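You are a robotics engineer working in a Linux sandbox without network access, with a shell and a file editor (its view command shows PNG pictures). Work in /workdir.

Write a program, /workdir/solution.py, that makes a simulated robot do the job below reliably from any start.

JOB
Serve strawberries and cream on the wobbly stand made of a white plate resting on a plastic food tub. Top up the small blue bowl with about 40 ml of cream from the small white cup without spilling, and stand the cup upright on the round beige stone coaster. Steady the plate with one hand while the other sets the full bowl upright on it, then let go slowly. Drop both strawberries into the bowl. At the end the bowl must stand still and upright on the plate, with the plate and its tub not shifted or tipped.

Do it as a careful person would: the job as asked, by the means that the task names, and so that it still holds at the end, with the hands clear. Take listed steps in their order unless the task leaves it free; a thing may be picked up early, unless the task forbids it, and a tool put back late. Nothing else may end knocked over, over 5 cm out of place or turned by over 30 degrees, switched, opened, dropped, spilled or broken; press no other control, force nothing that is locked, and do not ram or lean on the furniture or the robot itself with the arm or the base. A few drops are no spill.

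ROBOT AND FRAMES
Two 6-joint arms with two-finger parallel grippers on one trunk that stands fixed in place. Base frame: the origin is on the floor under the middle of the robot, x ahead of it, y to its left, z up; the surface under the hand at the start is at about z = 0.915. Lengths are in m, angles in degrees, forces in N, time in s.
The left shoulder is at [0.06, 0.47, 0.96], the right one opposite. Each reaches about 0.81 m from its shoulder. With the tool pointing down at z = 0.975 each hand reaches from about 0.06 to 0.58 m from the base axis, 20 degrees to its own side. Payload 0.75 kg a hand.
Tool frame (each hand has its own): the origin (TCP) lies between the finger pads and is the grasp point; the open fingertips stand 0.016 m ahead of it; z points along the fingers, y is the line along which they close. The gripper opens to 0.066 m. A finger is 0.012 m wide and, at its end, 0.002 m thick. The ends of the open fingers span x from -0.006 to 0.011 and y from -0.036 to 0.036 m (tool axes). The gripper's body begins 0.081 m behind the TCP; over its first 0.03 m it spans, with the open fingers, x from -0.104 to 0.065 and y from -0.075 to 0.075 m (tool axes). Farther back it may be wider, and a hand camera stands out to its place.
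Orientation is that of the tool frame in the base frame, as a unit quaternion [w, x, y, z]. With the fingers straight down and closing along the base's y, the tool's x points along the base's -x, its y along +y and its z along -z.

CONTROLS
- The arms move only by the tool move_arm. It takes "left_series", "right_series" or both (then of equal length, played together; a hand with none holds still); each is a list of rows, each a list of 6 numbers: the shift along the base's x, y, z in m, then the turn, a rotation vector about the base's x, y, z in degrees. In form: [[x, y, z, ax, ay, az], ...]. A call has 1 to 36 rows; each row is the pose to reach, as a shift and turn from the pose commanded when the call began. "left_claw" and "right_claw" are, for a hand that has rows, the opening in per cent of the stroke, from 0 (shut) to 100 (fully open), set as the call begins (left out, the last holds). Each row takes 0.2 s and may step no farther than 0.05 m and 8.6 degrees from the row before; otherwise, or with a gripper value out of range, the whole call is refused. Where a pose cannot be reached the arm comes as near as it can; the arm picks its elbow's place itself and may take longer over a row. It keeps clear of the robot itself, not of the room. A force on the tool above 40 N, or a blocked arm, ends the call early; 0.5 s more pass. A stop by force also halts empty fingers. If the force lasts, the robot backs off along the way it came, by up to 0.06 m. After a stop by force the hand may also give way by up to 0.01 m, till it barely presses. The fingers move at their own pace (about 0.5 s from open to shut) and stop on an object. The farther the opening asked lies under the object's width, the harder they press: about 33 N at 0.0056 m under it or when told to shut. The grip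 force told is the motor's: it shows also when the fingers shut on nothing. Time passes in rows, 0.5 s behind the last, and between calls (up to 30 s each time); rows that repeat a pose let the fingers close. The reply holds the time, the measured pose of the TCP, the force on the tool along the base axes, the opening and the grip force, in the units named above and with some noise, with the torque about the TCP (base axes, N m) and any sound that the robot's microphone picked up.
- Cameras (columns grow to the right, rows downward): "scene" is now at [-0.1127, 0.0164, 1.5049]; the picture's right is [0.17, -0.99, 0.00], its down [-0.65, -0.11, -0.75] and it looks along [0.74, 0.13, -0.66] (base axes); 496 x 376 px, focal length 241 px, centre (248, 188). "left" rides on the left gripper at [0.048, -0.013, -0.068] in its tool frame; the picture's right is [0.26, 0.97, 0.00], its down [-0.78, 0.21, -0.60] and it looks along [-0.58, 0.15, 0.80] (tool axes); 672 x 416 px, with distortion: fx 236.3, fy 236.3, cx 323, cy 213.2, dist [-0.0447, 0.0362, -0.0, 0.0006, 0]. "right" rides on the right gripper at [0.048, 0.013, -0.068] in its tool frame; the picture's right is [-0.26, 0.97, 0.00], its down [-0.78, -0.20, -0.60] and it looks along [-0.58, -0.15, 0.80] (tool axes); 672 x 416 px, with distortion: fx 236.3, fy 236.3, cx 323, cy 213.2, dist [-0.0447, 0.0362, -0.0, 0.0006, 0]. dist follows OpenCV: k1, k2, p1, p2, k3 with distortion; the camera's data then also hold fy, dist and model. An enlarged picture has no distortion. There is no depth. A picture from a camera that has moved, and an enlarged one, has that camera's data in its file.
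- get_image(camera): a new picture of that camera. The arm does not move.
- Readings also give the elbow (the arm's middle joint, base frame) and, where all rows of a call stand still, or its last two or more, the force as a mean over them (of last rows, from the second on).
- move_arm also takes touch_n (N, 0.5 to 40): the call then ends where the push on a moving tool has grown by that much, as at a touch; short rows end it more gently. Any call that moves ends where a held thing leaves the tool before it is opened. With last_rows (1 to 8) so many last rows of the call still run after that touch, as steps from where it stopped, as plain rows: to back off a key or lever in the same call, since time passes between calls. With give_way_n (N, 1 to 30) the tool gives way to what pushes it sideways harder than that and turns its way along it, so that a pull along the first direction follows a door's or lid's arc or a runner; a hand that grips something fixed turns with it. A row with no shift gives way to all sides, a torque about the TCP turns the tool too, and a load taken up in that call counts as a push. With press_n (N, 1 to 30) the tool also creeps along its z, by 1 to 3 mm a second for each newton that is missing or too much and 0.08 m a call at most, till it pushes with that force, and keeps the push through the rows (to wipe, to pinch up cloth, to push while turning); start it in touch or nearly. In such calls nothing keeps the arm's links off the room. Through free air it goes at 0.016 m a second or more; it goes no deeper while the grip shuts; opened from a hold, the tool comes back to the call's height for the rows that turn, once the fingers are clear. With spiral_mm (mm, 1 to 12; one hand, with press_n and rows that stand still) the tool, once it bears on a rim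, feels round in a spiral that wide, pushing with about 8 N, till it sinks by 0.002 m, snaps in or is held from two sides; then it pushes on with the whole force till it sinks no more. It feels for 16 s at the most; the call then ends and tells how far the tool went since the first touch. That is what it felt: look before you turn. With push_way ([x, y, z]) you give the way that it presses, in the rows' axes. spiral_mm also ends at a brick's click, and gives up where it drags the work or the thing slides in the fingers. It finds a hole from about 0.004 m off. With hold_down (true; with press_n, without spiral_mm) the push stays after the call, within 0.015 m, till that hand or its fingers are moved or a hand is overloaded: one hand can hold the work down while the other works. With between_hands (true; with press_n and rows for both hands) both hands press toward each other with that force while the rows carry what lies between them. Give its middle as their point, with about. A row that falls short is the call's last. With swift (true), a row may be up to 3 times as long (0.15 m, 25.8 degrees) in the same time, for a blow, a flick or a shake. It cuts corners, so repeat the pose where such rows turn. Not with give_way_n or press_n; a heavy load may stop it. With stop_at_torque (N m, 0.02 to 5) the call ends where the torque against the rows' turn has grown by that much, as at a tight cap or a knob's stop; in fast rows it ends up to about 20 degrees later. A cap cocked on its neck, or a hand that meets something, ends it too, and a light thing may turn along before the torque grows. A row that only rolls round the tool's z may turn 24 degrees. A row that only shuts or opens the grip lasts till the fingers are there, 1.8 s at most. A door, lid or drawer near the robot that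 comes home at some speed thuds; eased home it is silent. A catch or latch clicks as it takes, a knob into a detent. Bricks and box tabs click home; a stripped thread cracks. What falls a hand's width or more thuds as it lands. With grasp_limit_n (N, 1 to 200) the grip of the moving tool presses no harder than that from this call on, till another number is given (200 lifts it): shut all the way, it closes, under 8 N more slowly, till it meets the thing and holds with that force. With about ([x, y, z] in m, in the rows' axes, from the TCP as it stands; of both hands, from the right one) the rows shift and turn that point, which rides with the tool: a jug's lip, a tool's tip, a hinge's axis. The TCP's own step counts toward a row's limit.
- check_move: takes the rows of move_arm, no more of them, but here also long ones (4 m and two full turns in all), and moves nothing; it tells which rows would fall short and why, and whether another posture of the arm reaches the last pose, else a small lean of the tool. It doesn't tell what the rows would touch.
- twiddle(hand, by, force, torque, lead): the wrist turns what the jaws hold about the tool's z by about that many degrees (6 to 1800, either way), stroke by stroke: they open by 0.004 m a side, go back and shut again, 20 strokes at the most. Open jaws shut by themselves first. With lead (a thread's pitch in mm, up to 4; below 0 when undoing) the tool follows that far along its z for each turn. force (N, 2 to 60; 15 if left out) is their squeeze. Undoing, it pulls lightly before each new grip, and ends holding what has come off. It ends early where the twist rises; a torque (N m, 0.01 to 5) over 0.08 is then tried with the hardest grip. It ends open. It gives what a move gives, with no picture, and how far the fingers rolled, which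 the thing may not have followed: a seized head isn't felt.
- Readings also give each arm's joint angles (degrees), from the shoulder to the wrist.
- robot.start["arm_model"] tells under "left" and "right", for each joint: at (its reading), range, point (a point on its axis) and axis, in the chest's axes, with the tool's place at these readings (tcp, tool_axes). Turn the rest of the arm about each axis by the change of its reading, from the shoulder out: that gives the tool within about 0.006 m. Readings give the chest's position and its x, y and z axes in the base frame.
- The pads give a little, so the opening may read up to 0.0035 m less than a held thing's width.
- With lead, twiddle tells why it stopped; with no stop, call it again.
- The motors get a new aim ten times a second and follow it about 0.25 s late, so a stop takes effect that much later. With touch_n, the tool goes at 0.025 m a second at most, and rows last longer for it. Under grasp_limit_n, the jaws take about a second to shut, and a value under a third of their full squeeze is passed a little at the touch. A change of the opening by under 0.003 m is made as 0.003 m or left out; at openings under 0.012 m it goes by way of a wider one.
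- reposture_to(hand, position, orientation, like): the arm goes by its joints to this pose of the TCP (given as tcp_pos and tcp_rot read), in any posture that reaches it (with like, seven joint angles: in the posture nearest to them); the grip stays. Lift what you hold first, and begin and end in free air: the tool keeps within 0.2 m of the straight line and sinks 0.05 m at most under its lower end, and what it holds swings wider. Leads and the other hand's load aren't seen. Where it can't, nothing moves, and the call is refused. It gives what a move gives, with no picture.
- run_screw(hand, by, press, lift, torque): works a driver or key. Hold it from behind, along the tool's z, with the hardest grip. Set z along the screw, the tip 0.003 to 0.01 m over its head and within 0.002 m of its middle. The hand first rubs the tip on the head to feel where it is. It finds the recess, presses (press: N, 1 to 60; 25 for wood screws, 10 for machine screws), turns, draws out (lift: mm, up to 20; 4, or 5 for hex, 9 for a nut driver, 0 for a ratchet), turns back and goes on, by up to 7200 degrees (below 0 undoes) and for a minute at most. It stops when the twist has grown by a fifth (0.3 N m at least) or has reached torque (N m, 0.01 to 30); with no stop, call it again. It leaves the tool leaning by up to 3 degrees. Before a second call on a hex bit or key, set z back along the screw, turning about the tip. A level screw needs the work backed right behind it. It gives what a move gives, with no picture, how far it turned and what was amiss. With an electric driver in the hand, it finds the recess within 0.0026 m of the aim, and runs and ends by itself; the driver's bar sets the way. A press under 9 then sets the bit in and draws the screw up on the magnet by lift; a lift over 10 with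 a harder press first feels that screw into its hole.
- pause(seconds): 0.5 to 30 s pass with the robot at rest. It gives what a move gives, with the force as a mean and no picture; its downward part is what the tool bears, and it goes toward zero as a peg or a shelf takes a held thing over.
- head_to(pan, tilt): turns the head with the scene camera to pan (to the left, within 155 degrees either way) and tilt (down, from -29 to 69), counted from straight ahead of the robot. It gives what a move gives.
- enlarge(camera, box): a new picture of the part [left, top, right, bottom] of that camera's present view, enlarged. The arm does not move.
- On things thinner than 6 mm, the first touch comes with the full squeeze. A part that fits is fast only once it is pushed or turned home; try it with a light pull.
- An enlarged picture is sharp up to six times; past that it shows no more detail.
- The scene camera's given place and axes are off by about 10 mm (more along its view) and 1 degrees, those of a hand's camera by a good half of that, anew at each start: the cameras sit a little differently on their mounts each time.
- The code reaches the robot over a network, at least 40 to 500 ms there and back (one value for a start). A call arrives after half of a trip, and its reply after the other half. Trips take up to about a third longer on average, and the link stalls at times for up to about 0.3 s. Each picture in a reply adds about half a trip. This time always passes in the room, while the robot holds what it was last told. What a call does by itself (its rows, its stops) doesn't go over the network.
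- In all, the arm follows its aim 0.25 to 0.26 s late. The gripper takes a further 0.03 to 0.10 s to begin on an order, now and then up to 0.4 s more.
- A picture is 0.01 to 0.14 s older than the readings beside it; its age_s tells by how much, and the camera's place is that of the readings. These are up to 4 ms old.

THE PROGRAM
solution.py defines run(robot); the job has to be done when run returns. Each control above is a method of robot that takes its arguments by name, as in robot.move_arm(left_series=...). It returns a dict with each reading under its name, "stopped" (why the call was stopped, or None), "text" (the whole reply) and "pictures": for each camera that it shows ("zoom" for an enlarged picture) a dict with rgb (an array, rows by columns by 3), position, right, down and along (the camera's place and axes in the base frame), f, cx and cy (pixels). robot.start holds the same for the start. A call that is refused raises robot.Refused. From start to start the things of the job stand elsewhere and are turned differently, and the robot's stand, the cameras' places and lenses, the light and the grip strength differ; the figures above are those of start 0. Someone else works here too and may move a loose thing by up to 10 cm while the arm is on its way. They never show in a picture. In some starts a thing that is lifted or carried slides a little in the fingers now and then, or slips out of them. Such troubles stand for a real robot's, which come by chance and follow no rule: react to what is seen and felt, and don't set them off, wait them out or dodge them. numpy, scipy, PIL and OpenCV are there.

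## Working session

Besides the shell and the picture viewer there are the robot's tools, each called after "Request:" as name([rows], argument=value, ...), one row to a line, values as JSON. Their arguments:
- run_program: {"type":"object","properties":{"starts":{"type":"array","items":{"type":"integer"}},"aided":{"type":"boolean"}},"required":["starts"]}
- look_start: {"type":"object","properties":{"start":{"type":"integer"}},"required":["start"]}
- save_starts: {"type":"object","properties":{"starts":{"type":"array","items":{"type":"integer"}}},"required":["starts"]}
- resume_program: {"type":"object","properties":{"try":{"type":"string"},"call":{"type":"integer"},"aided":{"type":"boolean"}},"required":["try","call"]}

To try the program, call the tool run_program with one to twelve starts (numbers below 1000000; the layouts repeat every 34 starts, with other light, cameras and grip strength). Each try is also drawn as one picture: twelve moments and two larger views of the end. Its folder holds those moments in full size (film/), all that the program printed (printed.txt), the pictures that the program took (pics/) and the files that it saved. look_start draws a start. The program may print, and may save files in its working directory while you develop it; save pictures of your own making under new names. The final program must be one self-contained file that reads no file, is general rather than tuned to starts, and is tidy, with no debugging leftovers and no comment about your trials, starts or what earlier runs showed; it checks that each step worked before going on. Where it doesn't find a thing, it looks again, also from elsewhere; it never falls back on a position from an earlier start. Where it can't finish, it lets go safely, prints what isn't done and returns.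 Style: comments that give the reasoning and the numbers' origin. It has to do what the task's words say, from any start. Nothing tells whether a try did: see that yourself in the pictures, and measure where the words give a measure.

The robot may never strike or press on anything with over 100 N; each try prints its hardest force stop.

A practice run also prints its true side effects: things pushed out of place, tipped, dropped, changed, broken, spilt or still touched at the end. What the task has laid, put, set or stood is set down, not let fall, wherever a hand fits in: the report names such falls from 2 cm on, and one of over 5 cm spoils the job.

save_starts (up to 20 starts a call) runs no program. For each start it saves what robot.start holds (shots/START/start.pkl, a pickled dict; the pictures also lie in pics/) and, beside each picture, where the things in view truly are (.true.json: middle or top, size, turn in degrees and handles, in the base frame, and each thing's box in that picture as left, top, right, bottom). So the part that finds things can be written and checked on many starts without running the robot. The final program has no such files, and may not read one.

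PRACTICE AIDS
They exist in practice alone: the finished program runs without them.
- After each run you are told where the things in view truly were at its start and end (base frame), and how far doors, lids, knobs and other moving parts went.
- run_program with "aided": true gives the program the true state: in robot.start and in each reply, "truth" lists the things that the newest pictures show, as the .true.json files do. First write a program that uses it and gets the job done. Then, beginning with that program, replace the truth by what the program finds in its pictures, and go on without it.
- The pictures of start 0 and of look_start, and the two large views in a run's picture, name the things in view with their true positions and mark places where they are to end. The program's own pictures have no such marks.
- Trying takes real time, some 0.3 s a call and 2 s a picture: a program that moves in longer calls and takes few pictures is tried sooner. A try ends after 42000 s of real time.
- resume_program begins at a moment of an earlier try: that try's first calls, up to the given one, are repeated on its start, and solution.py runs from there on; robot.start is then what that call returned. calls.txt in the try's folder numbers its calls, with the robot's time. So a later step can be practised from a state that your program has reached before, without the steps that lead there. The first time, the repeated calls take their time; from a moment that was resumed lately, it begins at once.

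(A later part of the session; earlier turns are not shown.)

View /workdir/pics/slip75.png

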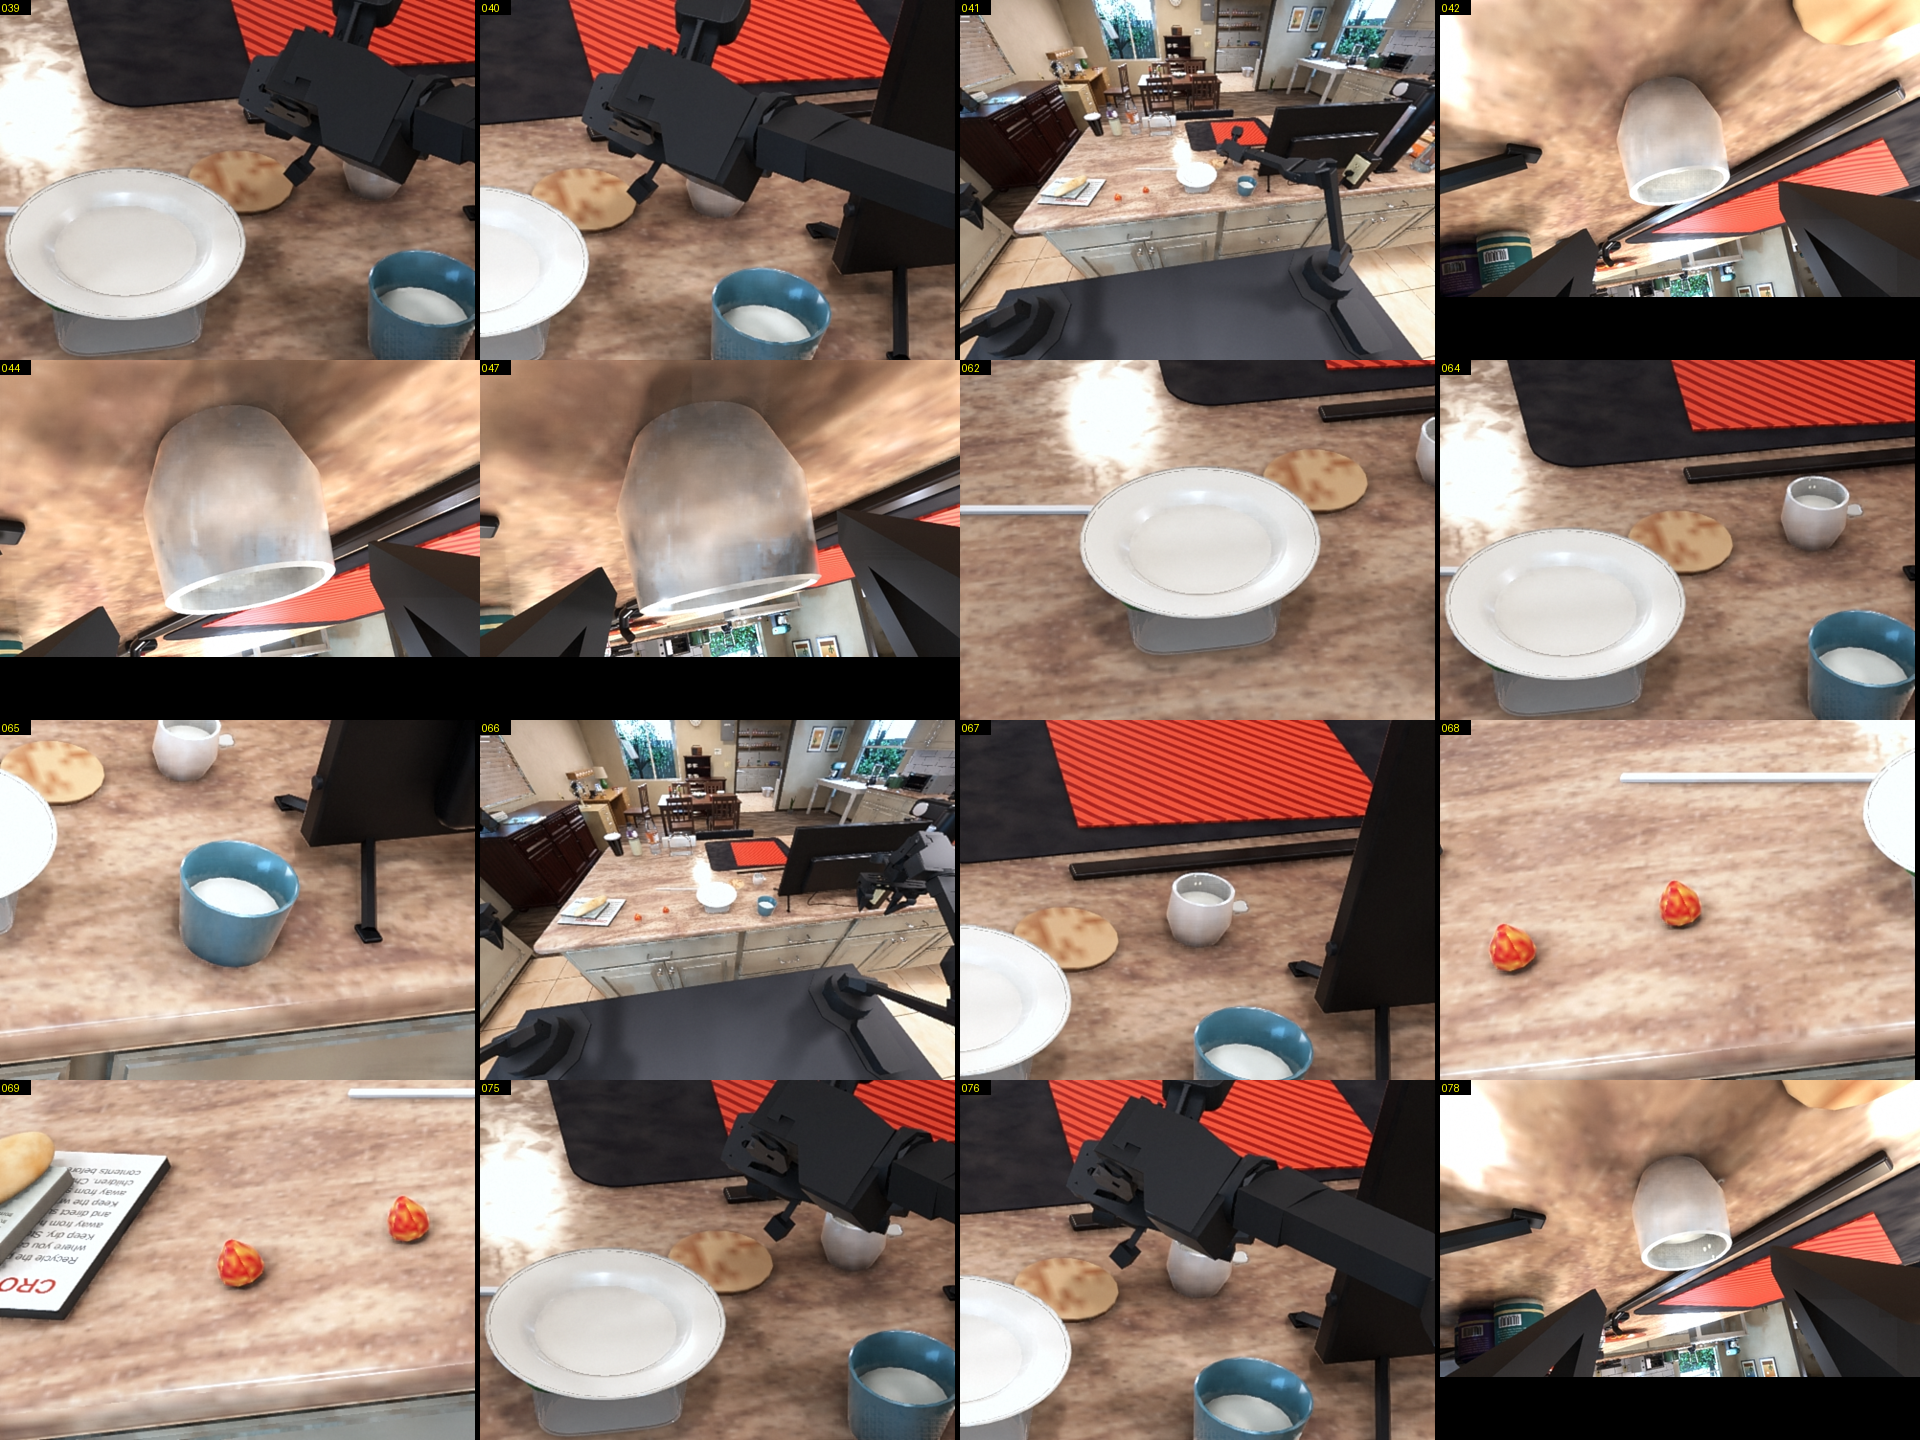

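Request:
run_program(starts=[88,156,204,205,206,207,208,209,210,211])

```text
start 88: the simulator could not run this start; take another

start 156: the simulator could not run this start; take another

start 204: the program ran to its end; ended at 583 s after 305 calls; force stops 0; side effects: none; picture: runs/034_start204/film.png
truly, at the start (base frame, m): toothpick cup middle [0.597, -0.238, 0.94], turned 39.0 degrees; meal bowl middle [0.44, -0.226, 0.945], turned -167.0 degrees; sandstone coaster middle [0.57, -0.12, 0.918], turned 90.0 degrees; side plate middle [0.41, 0.01, 0.988], turned 90.0 degrees; hulled strawberry middle [0.37, 0.37, 0.933], turned 90.0 degrees; hulled strawberry middle [0.4, 0.25, 0.933], turned 90.0 degrees; television plug middle [0.305, -0.674, 0.994], turned -180.0 degrees; television middle [0.41, -0.585, 1.093], turned 90.0 degrees; bread roll middle [0.448, 0.58, 0.962]; television cord middle [0.336, -0.542, 0.933]; crossword book middle [0.45, 0.585, 0.921], turned 78.0 degrees; coupon book middle [0.455, 0.615, 0.937], turned 74.0 degrees; soda maker middle [0.472, -0.99, 1.12], turned 90.0 degrees
truly, at the end (base frame, m): toothpick cup middle [0.573, -0.119, 0.947], turned 84.0 degrees; meal bowl middle [0.411, 0.014, 1.013], turned -114.0 degrees; sandstone coaster middle [0.57, -0.12, 0.918], turned 90.0 degrees; side plate middle [0.411, 0.012, 0.988], turned 90.0 degrees; hulled strawberry middle [0.405, 0.033, 1.017], turned 81.0 degrees; hulled strawberry middle [0.429, 0.005, 1.012], turned -47.0 degrees; television middle [0.41, -0.585, 1.093], turned 90.0 degrees; television plug middle [0.305, -0.674, 0.994], turned -180.0 degrees; television cord middle [0.336, -0.542, 0.933]; bread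 roll middle [0.448, 0.58, 0.962]; crossword book middle [0.45, 0.585, 0.921], turned 78.0 degrees; coupon book middle [0.455, 0.615, 0.937], turned 74.0 degrees
truly, parts that move: television power button slides from 0 (shut) to 2 (open) mm: -0 at the start, -0 to -0 on the way, -0 at the end; island linen top drawer slides from 0 (shut) to 400 (open) mm: 0 at the start, 0 to 0 on the way, 0 at the end; island pan drawer slides from 0 (shut) to 400 (open) mm: 0 at the start, 0 to 0 on the way, 0 at the end
Trouble: there is no room for the hand.
Poured 41 ml of cream.
The strawberries and cream are served.

start 205: the program ran to its end; ended at 377 s after 219 calls; force stops 0; side effects: none; picture: runs/034_start205/film.png
truly, at the start (base frame, m): toothpick cup middle [0.588, -0.285, 0.94], turned 23.0 degrees; meal bowl middle [0.305, -0.142, 0.945], turned -111.0 degrees; sandstone coaster middle [0.57, -0.12, 0.918], turned 90.0 degrees; side plate middle [0.41, 0.01, 0.988], turned 90.0 degrees; hulled strawberry middle [0.37, 0.37, 0.933], turned 90.0 degrees; hulled strawberry middle [0.4, 0.25, 0.933], turned 90.0 degrees; television plug middle [0.305, -0.674, 0.994], turned 180.0 degrees; television middle [0.414, -0.585, 1.093], turned 89.0 degrees; bread roll middle [0.448, 0.58, 0.962]; television cord middle [0.338, -0.542, 0.933]; crossword book middle [0.45, 0.585, 0.921], turned 78.0 degrees; coupon book middle [0.455, 0.615, 0.937], turned 74.0 degrees; soda maker middle [0.472, -0.99, 1.12], turned 90.0 degrees
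truly, at the end (base frame, m): toothpick cup middle [0.576, -0.13, 0.947], turned 90.0 degrees; meal bowl middle [0.411, 0.012, 1.013], turned -112.0 degrees; sandstone coaster middle [0.57, -0.12, 0.918], turned 90.0 degrees; side plate middle [0.41, 0.01, 0.988], turned 90.0 degrees; hulled strawberry middle [0.409, 0.028, 1.017], turned 22.0 degrees; hulled strawberry middle [0.409, -0.007, 1.016], turned 116.0 degrees; television middle [0.414, -0.585, 1.093], turned 89.0 degrees; television plug middle [0.305, -0.674, 0.994], turned 180.0 degrees; television cord middle [0.338, -0.542, 0.933]; bread roll middle [0.448, 0.58, 0.962]; crossword book middle [0.45, 0.585, 0.921], turned 78.0 degrees; coupon book middle [0.455, 0.615, 0.937], turned 74.0 degrees
truly, parts that move: television power button slides from 0 (shut) to 2 (open) mm: -0 at the start, -0 to -0 on the way, -0 at the end; island linen top drawer slides from 0 (shut) to 400 (open) mm: 0 at the start, 0 to 0 on the way, 0 at the end; island pan drawer slides from 0 (shut) to 400 (open) mm: 0 at the start, 0 to 0 on the way, 0 at the end
Poured 39 ml of cream.
The strawberries and cream are served.

start 206: the program ran to its end; ended at 366 s after 217 calls; force stops 0; side effects: none; picture: runs/034_start206/film.png
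truly, at the start (base frame, m): toothpick cup middle [0.585, -0.354, 0.94], turned 4.0 degrees; meal bowl middle [0.429, -0.225, 0.945], turned 5.0 degrees; sandstone coaster middle [0.57, -0.17, 0.918], turned 90.0 degrees; side plate middle [0.41, -0.04, 0.988], turned 90.0 degrees; hulled strawberry middle [0.37, 0.32, 0.933], turned 90.0 degrees; hulled strawberry middle [0.4, 0.2, 0.933], turned 90.0 degrees; television plug middle [0.305, -0.724, 0.994], turned -180.0 degrees; television middle [0.41, -0.635, 1.093], turned 90.0 degrees; bread roll middle [0.448, 0.53, 0.962]; coupon book middle [0.455, 0.565, 0.937], turned 74.0 degrees; crossword book middle [0.45, 0.535, 0.921], turned 78.0 degrees; television cord middle [0.336, -0.592, 0.933]; soda maker middle [0.472, -1.04, 1.12], turned 90.0 degrees
truly, at the end (base frame, m): toothpick cup middle [0.582, -0.167, 0.947], turned 72.0 degrees; meal bowl middle [0.41, -0.039, 1.013], turned 19.0 degrees; sandstone coaster middle [0.57, -0.17, 0.918], turned 90.0 degrees; side plate middle [0.41, -0.039, 0.988], turned 90.0 degrees; hulled strawberry middle [0.412, -0.057, 1.017], turned 44.0 degrees; hulled strawberry middle [0.398, -0.027, 1.017], turned 92.0 degrees; television middle [0.41, -0.635, 1.093], turned 90.0 degrees; television cord middle [0.336, -0.592, 0.933]; television plug middle [0.305, -0.724, 0.994], turned -180.0 degrees; bread roll middle [0.448, 0.53, 0.962]; coupon book middle [0.455, 0.565, 0.937], turned 74.0 degrees; crossword book middle [0.45, 0.535, 0.921], turned 78.0 degrees
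truly, parts that move: television power button slides from 0 (shut) to 2 (open) mm: -0 at the start, -0 to -0 on the way, -0 at the end; island linen top drawer slides from 0 (shut) to 400 (open) mm: 0 at the start, 0 to 0 on the way, 0 at the end; remote power button slides from 0 (shut) to 2 (open) mm: -0 at the start, -0 to -0 on the way, -0 at the end; island pan drawer slides from 0 (shut) to 400 (open) mm: 0 at the start, 0 to 0 on the way, 0 at the end
Poured 42 ml of cream.
The strawberries and cream are served.

start 207: the program ran to its end; ended at 400 s after 232 calls; force stops 0; side effects: none; picture: runs/034_start207/film.png
truly, at the start (base frame, m): toothpick cup middle [0.561, -0.246, 0.94], turned 55.0 degrees; meal bowl middle [0.424, -0.156, 0.945], turned 121.0 degrees; sandstone coaster middle [0.57, -0.12, 0.918], turned 90.0 degrees; side plate middle [0.41, 0.01, 0.988], turned 90.0 degrees; hulled strawberry middle [0.37, 0.37, 0.933], turned 90.0 degrees; hulled strawberry middle [0.4, 0.25, 0.933], turned 90.0 degrees; food tub middle [0.41, 0.01, 0.945], turned 90.0 degrees; wrapped straw middle [0.57, 0.19, 0.918], turned 82.0 degrees; television middle [0.41, -0.585, 1.093], turned 90.0 degrees; television cord middle [0.336, -0.542, 0.933]
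truly, at the end (base frame, m): toothpick cup middle [0.571, -0.119, 0.947], turned 118.0 degrees; meal bowl middle [0.411, 0.015, 1.013], turned 152.0 degrees; sandstone coaster middle [0.57, -0.12, 0.918], turned 90.0 degrees; side plate middle [0.41, 0.012, 0.988], turned 91.0 degrees; hulled strawberry middle [0.398, 0.025, 1.017], turned 34.0 degrees; hulled strawberry middle [0.428, 0.004, 1.011], turned 58.0 degrees; television middle [0.41, -0.585, 1.093], turned 90.0 degrees; television plug middle [0.305, -0.674, 0.994], turned -180.0 degrees; television cord middle [0.336, -0.542, 0.933]; bread roll middle [0.448, 0.58, 0.962]; crossword book middle [0.45, 0.585, 0.921], turned 78.0 degrees; coupon book middle [0.455, 0.615, 0.937], turned 74.0 degrees
truly, parts that move: television power button slides from 0 (shut) to 2 (open) mm: -0 at the start, -0 to -0 on the way, -0 at the end; island linen top drawer slides from 0 (shut) to 400 (open) mm: 0 at the start, 0 to 0 on the way, 0 at the end; island pan drawer slides from 0 (shut) to 400 (open) mm: 0 at the start, 0 to 0 on the way, 0 at the end
Poured 39 ml of cream.
The strawberries and cream are served.

start 208: the program ran to its end; ended at 430 s after 222 calls; force stops 0; side effects: none; picture: runs/034_start208/film.png
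truly, at the start (base frame, m): toothpick cup middle [0.66, -0.402, 0.94], turned -15.0 degrees; meal bowl middle [0.499, -0.292, 0.945], turned -80.0 degrees; sandstone coaster middle [0.67, -0.22, 0.918], turned 90.0 degrees; side plate middle [0.51, -0.09, 0.988], turned 90.0 degrees; hulled strawberry middle [0.47, 0.27, 0.933], turned 90.0 degrees; hulled strawberry middle [0.5, 0.15, 0.933], turned 90.0 degrees; television plug middle [0.405, -0.774, 0.994], turned -180.0 degrees; television middle [0.514, -0.693, 1.093], turned 89.0 degrees; bread roll middle [0.548, 0.48, 0.962]; television cord middle [0.438, -0.644, 0.934]; coupon book middle [0.555, 0.515, 0.937], turned 74.0 degrees; crossword book middle [0.55, 0.485, 0.921], turned 78.0 degrees
truly, at the end (base frame, m): toothpick cup middle [0.672, -0.219, 0.947], turned 60.0 degrees; meal bowl middle [0.512, -0.085, 1.013], turned -55.0 degrees; sandstone coaster middle [0.67, -0.22, 0.918], turned 90.0 degrees; side plate middle [0.51, -0.089, 0.988], turned 90.0 degrees; hulled strawberry middle [0.495, -0.097, 1.016], turned 60.0 degrees; hulled strawberry middle [0.53, -0.094, 1.011], turned 16.0 degrees; television cord middle [0.438, -0.644, 0.934]; television middle [0.514, -0.693, 1.093], turned 89.0 degrees; television plug middle [0.405, -0.774, 0.994], turned -180.0 degrees; bread roll middle [0.548, 0.48, 0.962]; coupon book middle [0.555, 0.515, 0.937], turned 74.0 degrees; crossword book middle [0.55, 0.485, 0.921], turned 78.0 degrees
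truly, parts that move: television power button slides from 0 (shut) to 2 (open) mm: -0 at the start, -0 to -0 on the way, -0 at the end; island linen top drawer slides from 0 (shut) to 400 (open) mm: 0 at the start, 0 to 0 on the way, 0 at the end; remote power button slides from 0 (shut) to 2 (open) mm: -0 at the start, -0 to -0 on the way, -0 at the end; island pan drawer slides from 0 (shut) to 400 (open) mm: 0 at the start, 0 to 0 on the way, 0 at the end
Poured 40 ml of cream.
The strawberries and cream are served.

start 209: the program ran to its end; ended at 497 s after 265 calls; force stops 0; side effects: none; picture: runs/034_start209/film.png
truly, at the start (base frame, m): toothpick cup middle [0.718, -0.394, 0.94], turned -7.0 degrees; meal bowl middle [0.547, -0.28, 0.945], turned 118.0 degrees; sandstone coaster middle [0.67, -0.22, 0.918], turned 90.0 degrees; side plate middle [0.51, -0.09, 0.988], turned 90.0 degrees; hulled strawberry middle [0.47, 0.27, 0.933], turned 90.0 degrees; hulled strawberry middle [0.5, 0.15, 0.933], turned 90.0 degrees; television power button middle [0.51, -0.394, 1.005], slid to -0.0 (shut 0.0, open 0.002); bread roll middle [0.548, 0.48, 0.962]; coupon book middle [0.555, 0.515, 0.937], turned 74.0 degrees; crossword book middle [0.55, 0.485, 0.921], turned 78.0 degrees; food tub middle [0.51, -0.09, 0.945], turned 90.0 degrees
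truly, at the end (base frame, m): toothpick cup middle [0.673, -0.22, 0.947], turned 52.0 degrees; meal bowl middle [0.514, -0.086, 1.013], turned 149.0 degrees; sandstone coaster middle [0.67, -0.22, 0.918], turned 90.0 degrees; side plate middle [0.511, -0.089, 0.988], turned 90.0 degrees; hulled strawberry middle [0.499, -0.083, 1.016], turned 67.0 degrees; hulled strawberry middle [0.533, -0.095, 1.011], turned 18.0 degrees; television cord middle [0.436, -0.641, 0.933]; television middle [0.51, -0.685, 1.093], turned 90.0 degrees; bread roll middle [0.548, 0.48, 0.962]; coupon book middle [0.555, 0.515, 0.937], turned 74.0 degrees; crossword book middle [0.55, 0.485, 0.921], turned 78.0 degrees
truly, parts that move: television power button slides from 0 (shut) to 2 (open) mm: -0 at the start, -0 to -0 on the way, -0 at the end; island linen top drawer slides from 0 (shut) to 400 (open) mm: 0 at the start, 0 to 0 on the way, 0 at the end; remote power button slides from 0 (shut) to 2 (open) mm: -0 at the start, -0 to -0 on the way, -0 at the end; island pan drawer slides from 0 (shut) to 400 (open) mm: 0 at the start, 0 to 0 on the way, 0 at the end
Poured 41 ml of cream.
The strawberries and cream are served.

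start 210: the program ran to its end; ended at 620 s after 319 calls; force stops 0; side effects: none; picture: runs/034_start210/film.png
truly, at the start (base frame, m): toothpick cup middle [0.604, -0.42, 0.94], turned 16.0 degrees; meal bowl middle [0.451, -0.335, 0.945], turned -102.0 degrees; sandstone coaster middle [0.67, -0.32, 0.918], turned 90.0 degrees; side plate middle [0.51, -0.19, 0.988], turned 90.0 degrees; hulled strawberry middle [0.47, 0.17, 0.933], turned 90.0 degrees; hulled strawberry middle [0.5, 0.05, 0.933], turned 90.0 degrees; bread roll middle [0.548, 0.38, 0.962]; coupon book middle [0.555, 0.415, 0.937], turned 74.0 degrees; television power button middle [0.51, -0.494, 1.005], slid to -0.0 (shut 0.0, open 0.002); crossword book middle [0.55, 0.385, 0.921], turned 78.0 degrees; food tub middle [0.51, -0.19, 0.945], turned 90.0 degrees
truly, at the end (base frame, m): toothpick cup middle [0.672, -0.32, 0.947], turned 77.0 degrees; meal bowl middle [0.51, -0.188, 1.013], turned -86.0 degrees; sandstone coaster middle [0.67, -0.32, 0.918], turned 90.0 degrees; side plate middle [0.508, -0.189, 0.988], turned 89.0 degrees; hulled strawberry middle [0.493, -0.175, 1.017], turned 122.0 degrees; hulled strawberry middle [0.528, -0.188, 1.016], turned 9.0 degrees; television cord middle [0.436, -0.741, 0.933]; television middle [0.51, -0.785, 1.093], turned 90.0 degrees; bread roll middle [0.548, 0.38, 0.962]; coupon book middle [0.555, 0.415, 0.937], turned 74.0 degrees; television plug middle [0.405, -0.873, 0.994], turned -180.0 degrees; crossword book middle [0.55, 0.385, 0.921], turned 78.0 degrees
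truly, parts that move: television power button slides from 0 (shut) to 2 (open) mm: -0 at the start, -0 to -0 on the way, -0 at the end; island linen top drawer slides from 0 (shut) to 400 (open) mm: 0 at the start, 0 to 0 on the way, 0 at the end; island pan drawer slides from 0 (shut) to 400 (open) mm: 0 at the start, 0 to 0 on the way, 0 at the end
Poured 40 ml of cream.
Trouble: the right arm stopped: stopped in row 24 (right hand): the held thing left the tool; the commanded pose is now the measured one.
The strawberries and cream are served.

start 211: the program ran to its end; ended at 471 s after 260 calls; force stops 0; side effects: spilled 12 ml or g; something was spilt; picture: runs/034_start211/film.png
truly, at the start (base frame, m): toothpick cup middle [0.651, -0.343, 0.94], turned -21.0 degrees; meal bowl middle [0.442, -0.31, 0.945], turned 129.0 degrees; sandstone coaster middle [0.67, -0.22, 0.918], turned 90.0 degrees; side plate middle [0.51, -0.09, 0.988], turned 90.0 degrees; hulled strawberry middle [0.47, 0.27, 0.933], turned 90.0 degrees; hulled strawberry middle [0.5, 0.15, 0.933], turned 90.0 degrees; television plug middle [0.405, -0.774, 0.994], turned -180.0 degrees; television middle [0.51, -0.685, 1.093], turned 90.0 degrees; bread roll middle [0.548, 0.48, 0.962]; television cord middle [0.436, -0.642, 0.933]; coupon book middle [0.555, 0.515, 0.937], turned 74.0 degrees; crossword book middle [0.55, 0.485, 0.921], turned 78.0 degrees
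truly, at the end (base frame, m): toothpick cup middle [0.673, -0.219, 0.947], turned 45.0 degrees; meal bowl middle [0.512, -0.087, 1.013], turned 148.0 degrees; sandstone coaster middle [0.67, -0.22, 0.918], turned 90.0 degrees; side plate middle [0.509, -0.089, 0.988], turned 89.0 degrees; hulled strawberry middle [0.503, -0.069, 1.016], turned -17.0 degrees; hulled strawberry middle [0.508, -0.102, 1.016], turned 77.0 degrees; television cord middle [0.436, -0.642, 0.933]; television middle [0.51, -0.685, 1.093], turned 90.0 degrees; television plug middle [0.405, -0.774, 0.994], turned -180.0 degrees; bread roll middle [0.548, 0.48, 0.962]; coupon book middle [0.555, 0.515, 0.937], turned 74.0 degrees; crossword book middle [0.55, 0.485, 0.921], turned 78.0 degrees
truly, parts that move: television power button slides from 0 (shut) to 2 (open) mm: -0 at the start, -0 to -0 on the way, -0 at the end; island linen top drawer slides from 0 (shut) to 400 (open) mm: 0 at the start, 0 to 0 on the way, 0 at the end; island pan drawer slides from 0 (shut) to 400 (open) mm: 0 at the start, 0 to 0 on the way, 0 at the end
Trouble: the right arm stopped: stopped in row 10 (right hand): the held thing left the tool; the commanded pose is now the measured one.
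Poured 36 ml of cream.
The strawberries and cream are served.
```

```bash
cd /workdir; grep -n "^def \|^class \|^    def " solution.py | cut -c1-110
```

```text
26:class Trouble(Exception):
32:def turn(axis, angle):
44:def spin(vector):
48:def spin_between(start, end):
53:def gaps(tcps, rots):
58:def apply(rot, vector):
62:def flip(rot):
66:def heading(azimuth):
70:def bearing(vector):
74:def apart(a, b):
79:def aim(azimuth, pitch, roll=0.0):
84:def eased(count):
106:def forward(shoulder, q):
116:def inverse(shoulder, tcp, rot):
128:def hand_balls(side, opening):
152:def arm_balls(shoulder, q, hand):
166:def block(origin, low, high, margin):
169:    def room(centres, radii):
175:def post(foot, radius, height, margin):
176:    def room(centres, radii):
184:def ball_cluster(others, other_radii, margin):
185:    def room(centres, radii):
191:def counter_top(margin):
195:def sparing(obstacle, count=TIP_BALLS):
200:def rooms(shoulder, q, hand, obstacles):
207:def merit(room):
215:def plan(shoulder, start, goal, spread, joints_of, hand, obstacles):
221:    def curve(bulges, t):
265:class View:
268:    def __init__(self, picture):
278:    def placed(self, eye, axes):
283:    def moved(self, change, pivot):
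288:    def depth(self, points):
291:    def project(self, points):
295:    def shows(self, pixels):
299:    def cover(self, points, border):
308:    def cover_balls(self, centres, radii):
315:def sample(image, pixels):
326:def segment(colour, start, end, outward, count):
331:def arc(colour, radius, height, angles, inward=False):
339:class Round:
342:    def __init__(self, name, profile, colour, rim=None, glazed=False, rough=ROUGH):
350:    def edges(self, eye, spacing=None):
378:    def held_edges(self, eye):
387:    def crease(self, radius, height, angles, eye):
391:    def at(self, foot, rot=np.eye(3), held=False):
396:    def surface(self, foot, rot=np.eye(3)):
420:def inner_radius(inside, height):
424:def volume(inside, low, high):
428:def television_edges(corner):
435:def television_blocks(corner, leeway):
444:def finger_corners(sign, opening):
451:def finger_edges(opening):
462:def finger_hull(sign, opening):
469:def trace(view, model):
482:def step(colours, inner, outer):
489:def match_outline(view, colours, pixels, normals, reach, gap):
509:def nearest_edges(view, colours, pixels, normals, reach, per_mm):
532:class Fit:
543:    def __init__(self, view_of, model, mean, cov, search, rough=ROUGH, tries=1):
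566:    def search(self, mean, reach, gap):
574:    def settle(self, mean, first_reach):
597:    def solve(self, mean, points, targets, normals, tolerance):
610:    def holds(self, support, seen=0.35):
614:def spread(*sigmas):
618:def fit_standing(view, model, search, rough=ROUGH):
624:def cream_level(view, foot, inside):
646:def count_berries(view, bowl_foot):
662:def band(values, low, high, soft):
666:def counter_grid(height, step):
672:def likeness(view, thing):
699:def peaks(grid, score, least, separation, count):
708:def candidates(view, thing, height):
718:    def share(scale):
729:def television_corner(view):
757:def play(q):
767:def close_up(robot, camera, whole, model, leeway):
781:class Load:
784:    def __init__(self, item, foot, rot):
791:    def depth(self):
796:    def slid(self):
800:    def firm(self):
804:    def displaced(self, change):
809:    def tool_pose(self, foot, axes):
814:    def ball(self):
819:class Arm:
827:    def __init__(self, robot, side):
843:    def note(self, reply):
850:    def pose(self, error):
854:    def shoulder(self):
858:    def joints(self):
862:    def tcp(self):
866:    def rot(self):
869:    def uncertainty(self, point):
874:    def hand(self, opening=None):
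880:    def balls(self):
883:    def hold(self, item, azimuth):
889:    def holds(self, item):
892:    def load_pose(self):
897:    def at_ease(self):
901:    def sync(self):
912:    def command(self, commands, **options):
933:    def send(self, joints, learn=True):
952:    def follow(self, path, speed, learn=True):
963:    def line(self, tcp, rot, speed, learn=True):
969:    def reach(self, tcp, rot, speed, tolerance=0.002):
978:    def travel(self, tcp, rot, obstacles):
1001:    def grip(self, width, limit=200, seconds=0.6):
1005:    def await_fingers(self):
1013:    def clasp(self, limit, seconds):
1017:    def let_go(self, width):
1025:    def look(self, model=None, leeway=0.0, at_load=False):
1033:    def masked(self, view, at_load=False):
1043:    def mounted(self, view, tcp, rot):
1047:    def fit_load(self, view, slide, swivel):
1056:    def track_load(self):
1084:    def check_load(self, firm=False):
1097:    def calibrate(self):
1108:class Head:
1111:    def __init__(self, robot, arms):
1116:    def turn_to(self, angles):
1122:    def corrected(self, view):
1125:    def look(self, model=None, leeway=0.0):
1131:    def sightline(self, item, leeway):
1146:class Item:
1149:    def __init__(self, shape, floor=None):
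1155:    def model(self):
1159:    def top(self):
1163:    def seat(self):
1166:    def bears(self, foot, within):
1170:class Scene:
1173:    def __init__(self, head, arms):
1181:    def items(self):
1186:    def standing(self, but=None):
1189:    def obstacles(self, arm, target=None, leeway=0.0, over_counter=0.014):
1211:    def hide(self, view, item, foot):
1221:    def fit(self, eye, item, guess, leeway):
1236:    def measure(self, eye, item, guess, leeway):
1240:    def seek(self, eye, item, near=None, within=np.inf):
1260:    def locate(self, item):
1273:    def review(self, spot):
1284:    def find_television(self):
1295:    def portrait(self, item):
1300:    def prospect(self, arm, item, tcp, rot):
1306:    def sight(self, arm, item, may_hide=False):
1352:def way_in(tcp, rot, distances):
1357:def rate(arm, poses, hand, obstacles):
1367:def around(spot, distance):
1373:def lattice(step, lifts):
1378:def tilt_that_keeps(amount, depth_at_lip):
1394:def cup_grip(cup, pitch):
1398:def pouring_pose(load, bowl_foot, pour, tilt):
1408:def rim_pinch(bowl, pitch, side, depth):
1416:class Job:
1419:    def __init__(self, robot):
1433:    def pick(self, merits):
1440:    def travel(self, arm, tcp, rot):
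1445:    def tuck(self, arm):
1449:    def withdraw(self, arm):
1455:    def overlook(self, arm, item):
1469:    def glance(self, arm, item):
1474:    def introduce(self, arm):
1479:    def find(self, *items):
1497:    def look_into(self, vessel, read):
1508:    def is_held(self, item):
1511:    def is_free(self, arm):
1514:    def stand_aside(self, arm, item, leeway):
1526:    def take_stock(self):
1549:    def attempt(self, step):
1565:    def approach(self, arm, item, tcp, rot, opening, distances):
1581:    def vantage(self, arm, item, tcp, rot):
1588:    def carry_to(self, arm, item, tcp, rot, firm=False):
1601:    def rate_places(self, arm, load, spots, opening, bearer):
1607:    def free_spots(self, arm):
1614:    def set_down(self, arm, bearer, spots, costs):
1647:    def put_aside(self, arm):
1653:    def touch_down(arm, tcp, rot):
1664:    def steepest(self):
1668:    def rate_pours(self, load, bowl_foot, pours=POURS):
1673:    def rate_coaster(self, load):
1677:    def cup_grasps(self):
1692:    def take_cup(self):
1709:    def put_cup_on_coaster(self):
1720:    def read_level(self, item, inside):
1726:    def pour(self, amount):
1754:    def missing(self):
1757:    def needs_cream(self):
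1760:    def make_room_to_pour(self):
1782:    def top_up_bowl(self):
1803:    def stand_cup(self):
1817:    def choose_plate_pinch(self):
1827:    def steady_plate(self):
1853:    def release_plate(self):
1862:    def clear_of_plate(self):
1868:    def choose_bowl_grasp(self):
1884:    def take_bowl(self, goal_height):
1906:    def serve_bowl(self):
1924:    def berry_grasps(self, arm, berry):
1933:    def take_berry(self, arm, berry):
1948:    def drops(self, arm):
1961:    def drop_berry(self, arm):
1977:    def bring_berry(self, berry):
1997:    def add_berry(self):
2019:    def survey(self):
2033:    def inspect(self):
2047:    def clear_away(self):
2056:    def give_up(self):
2068:def run(robot):
```

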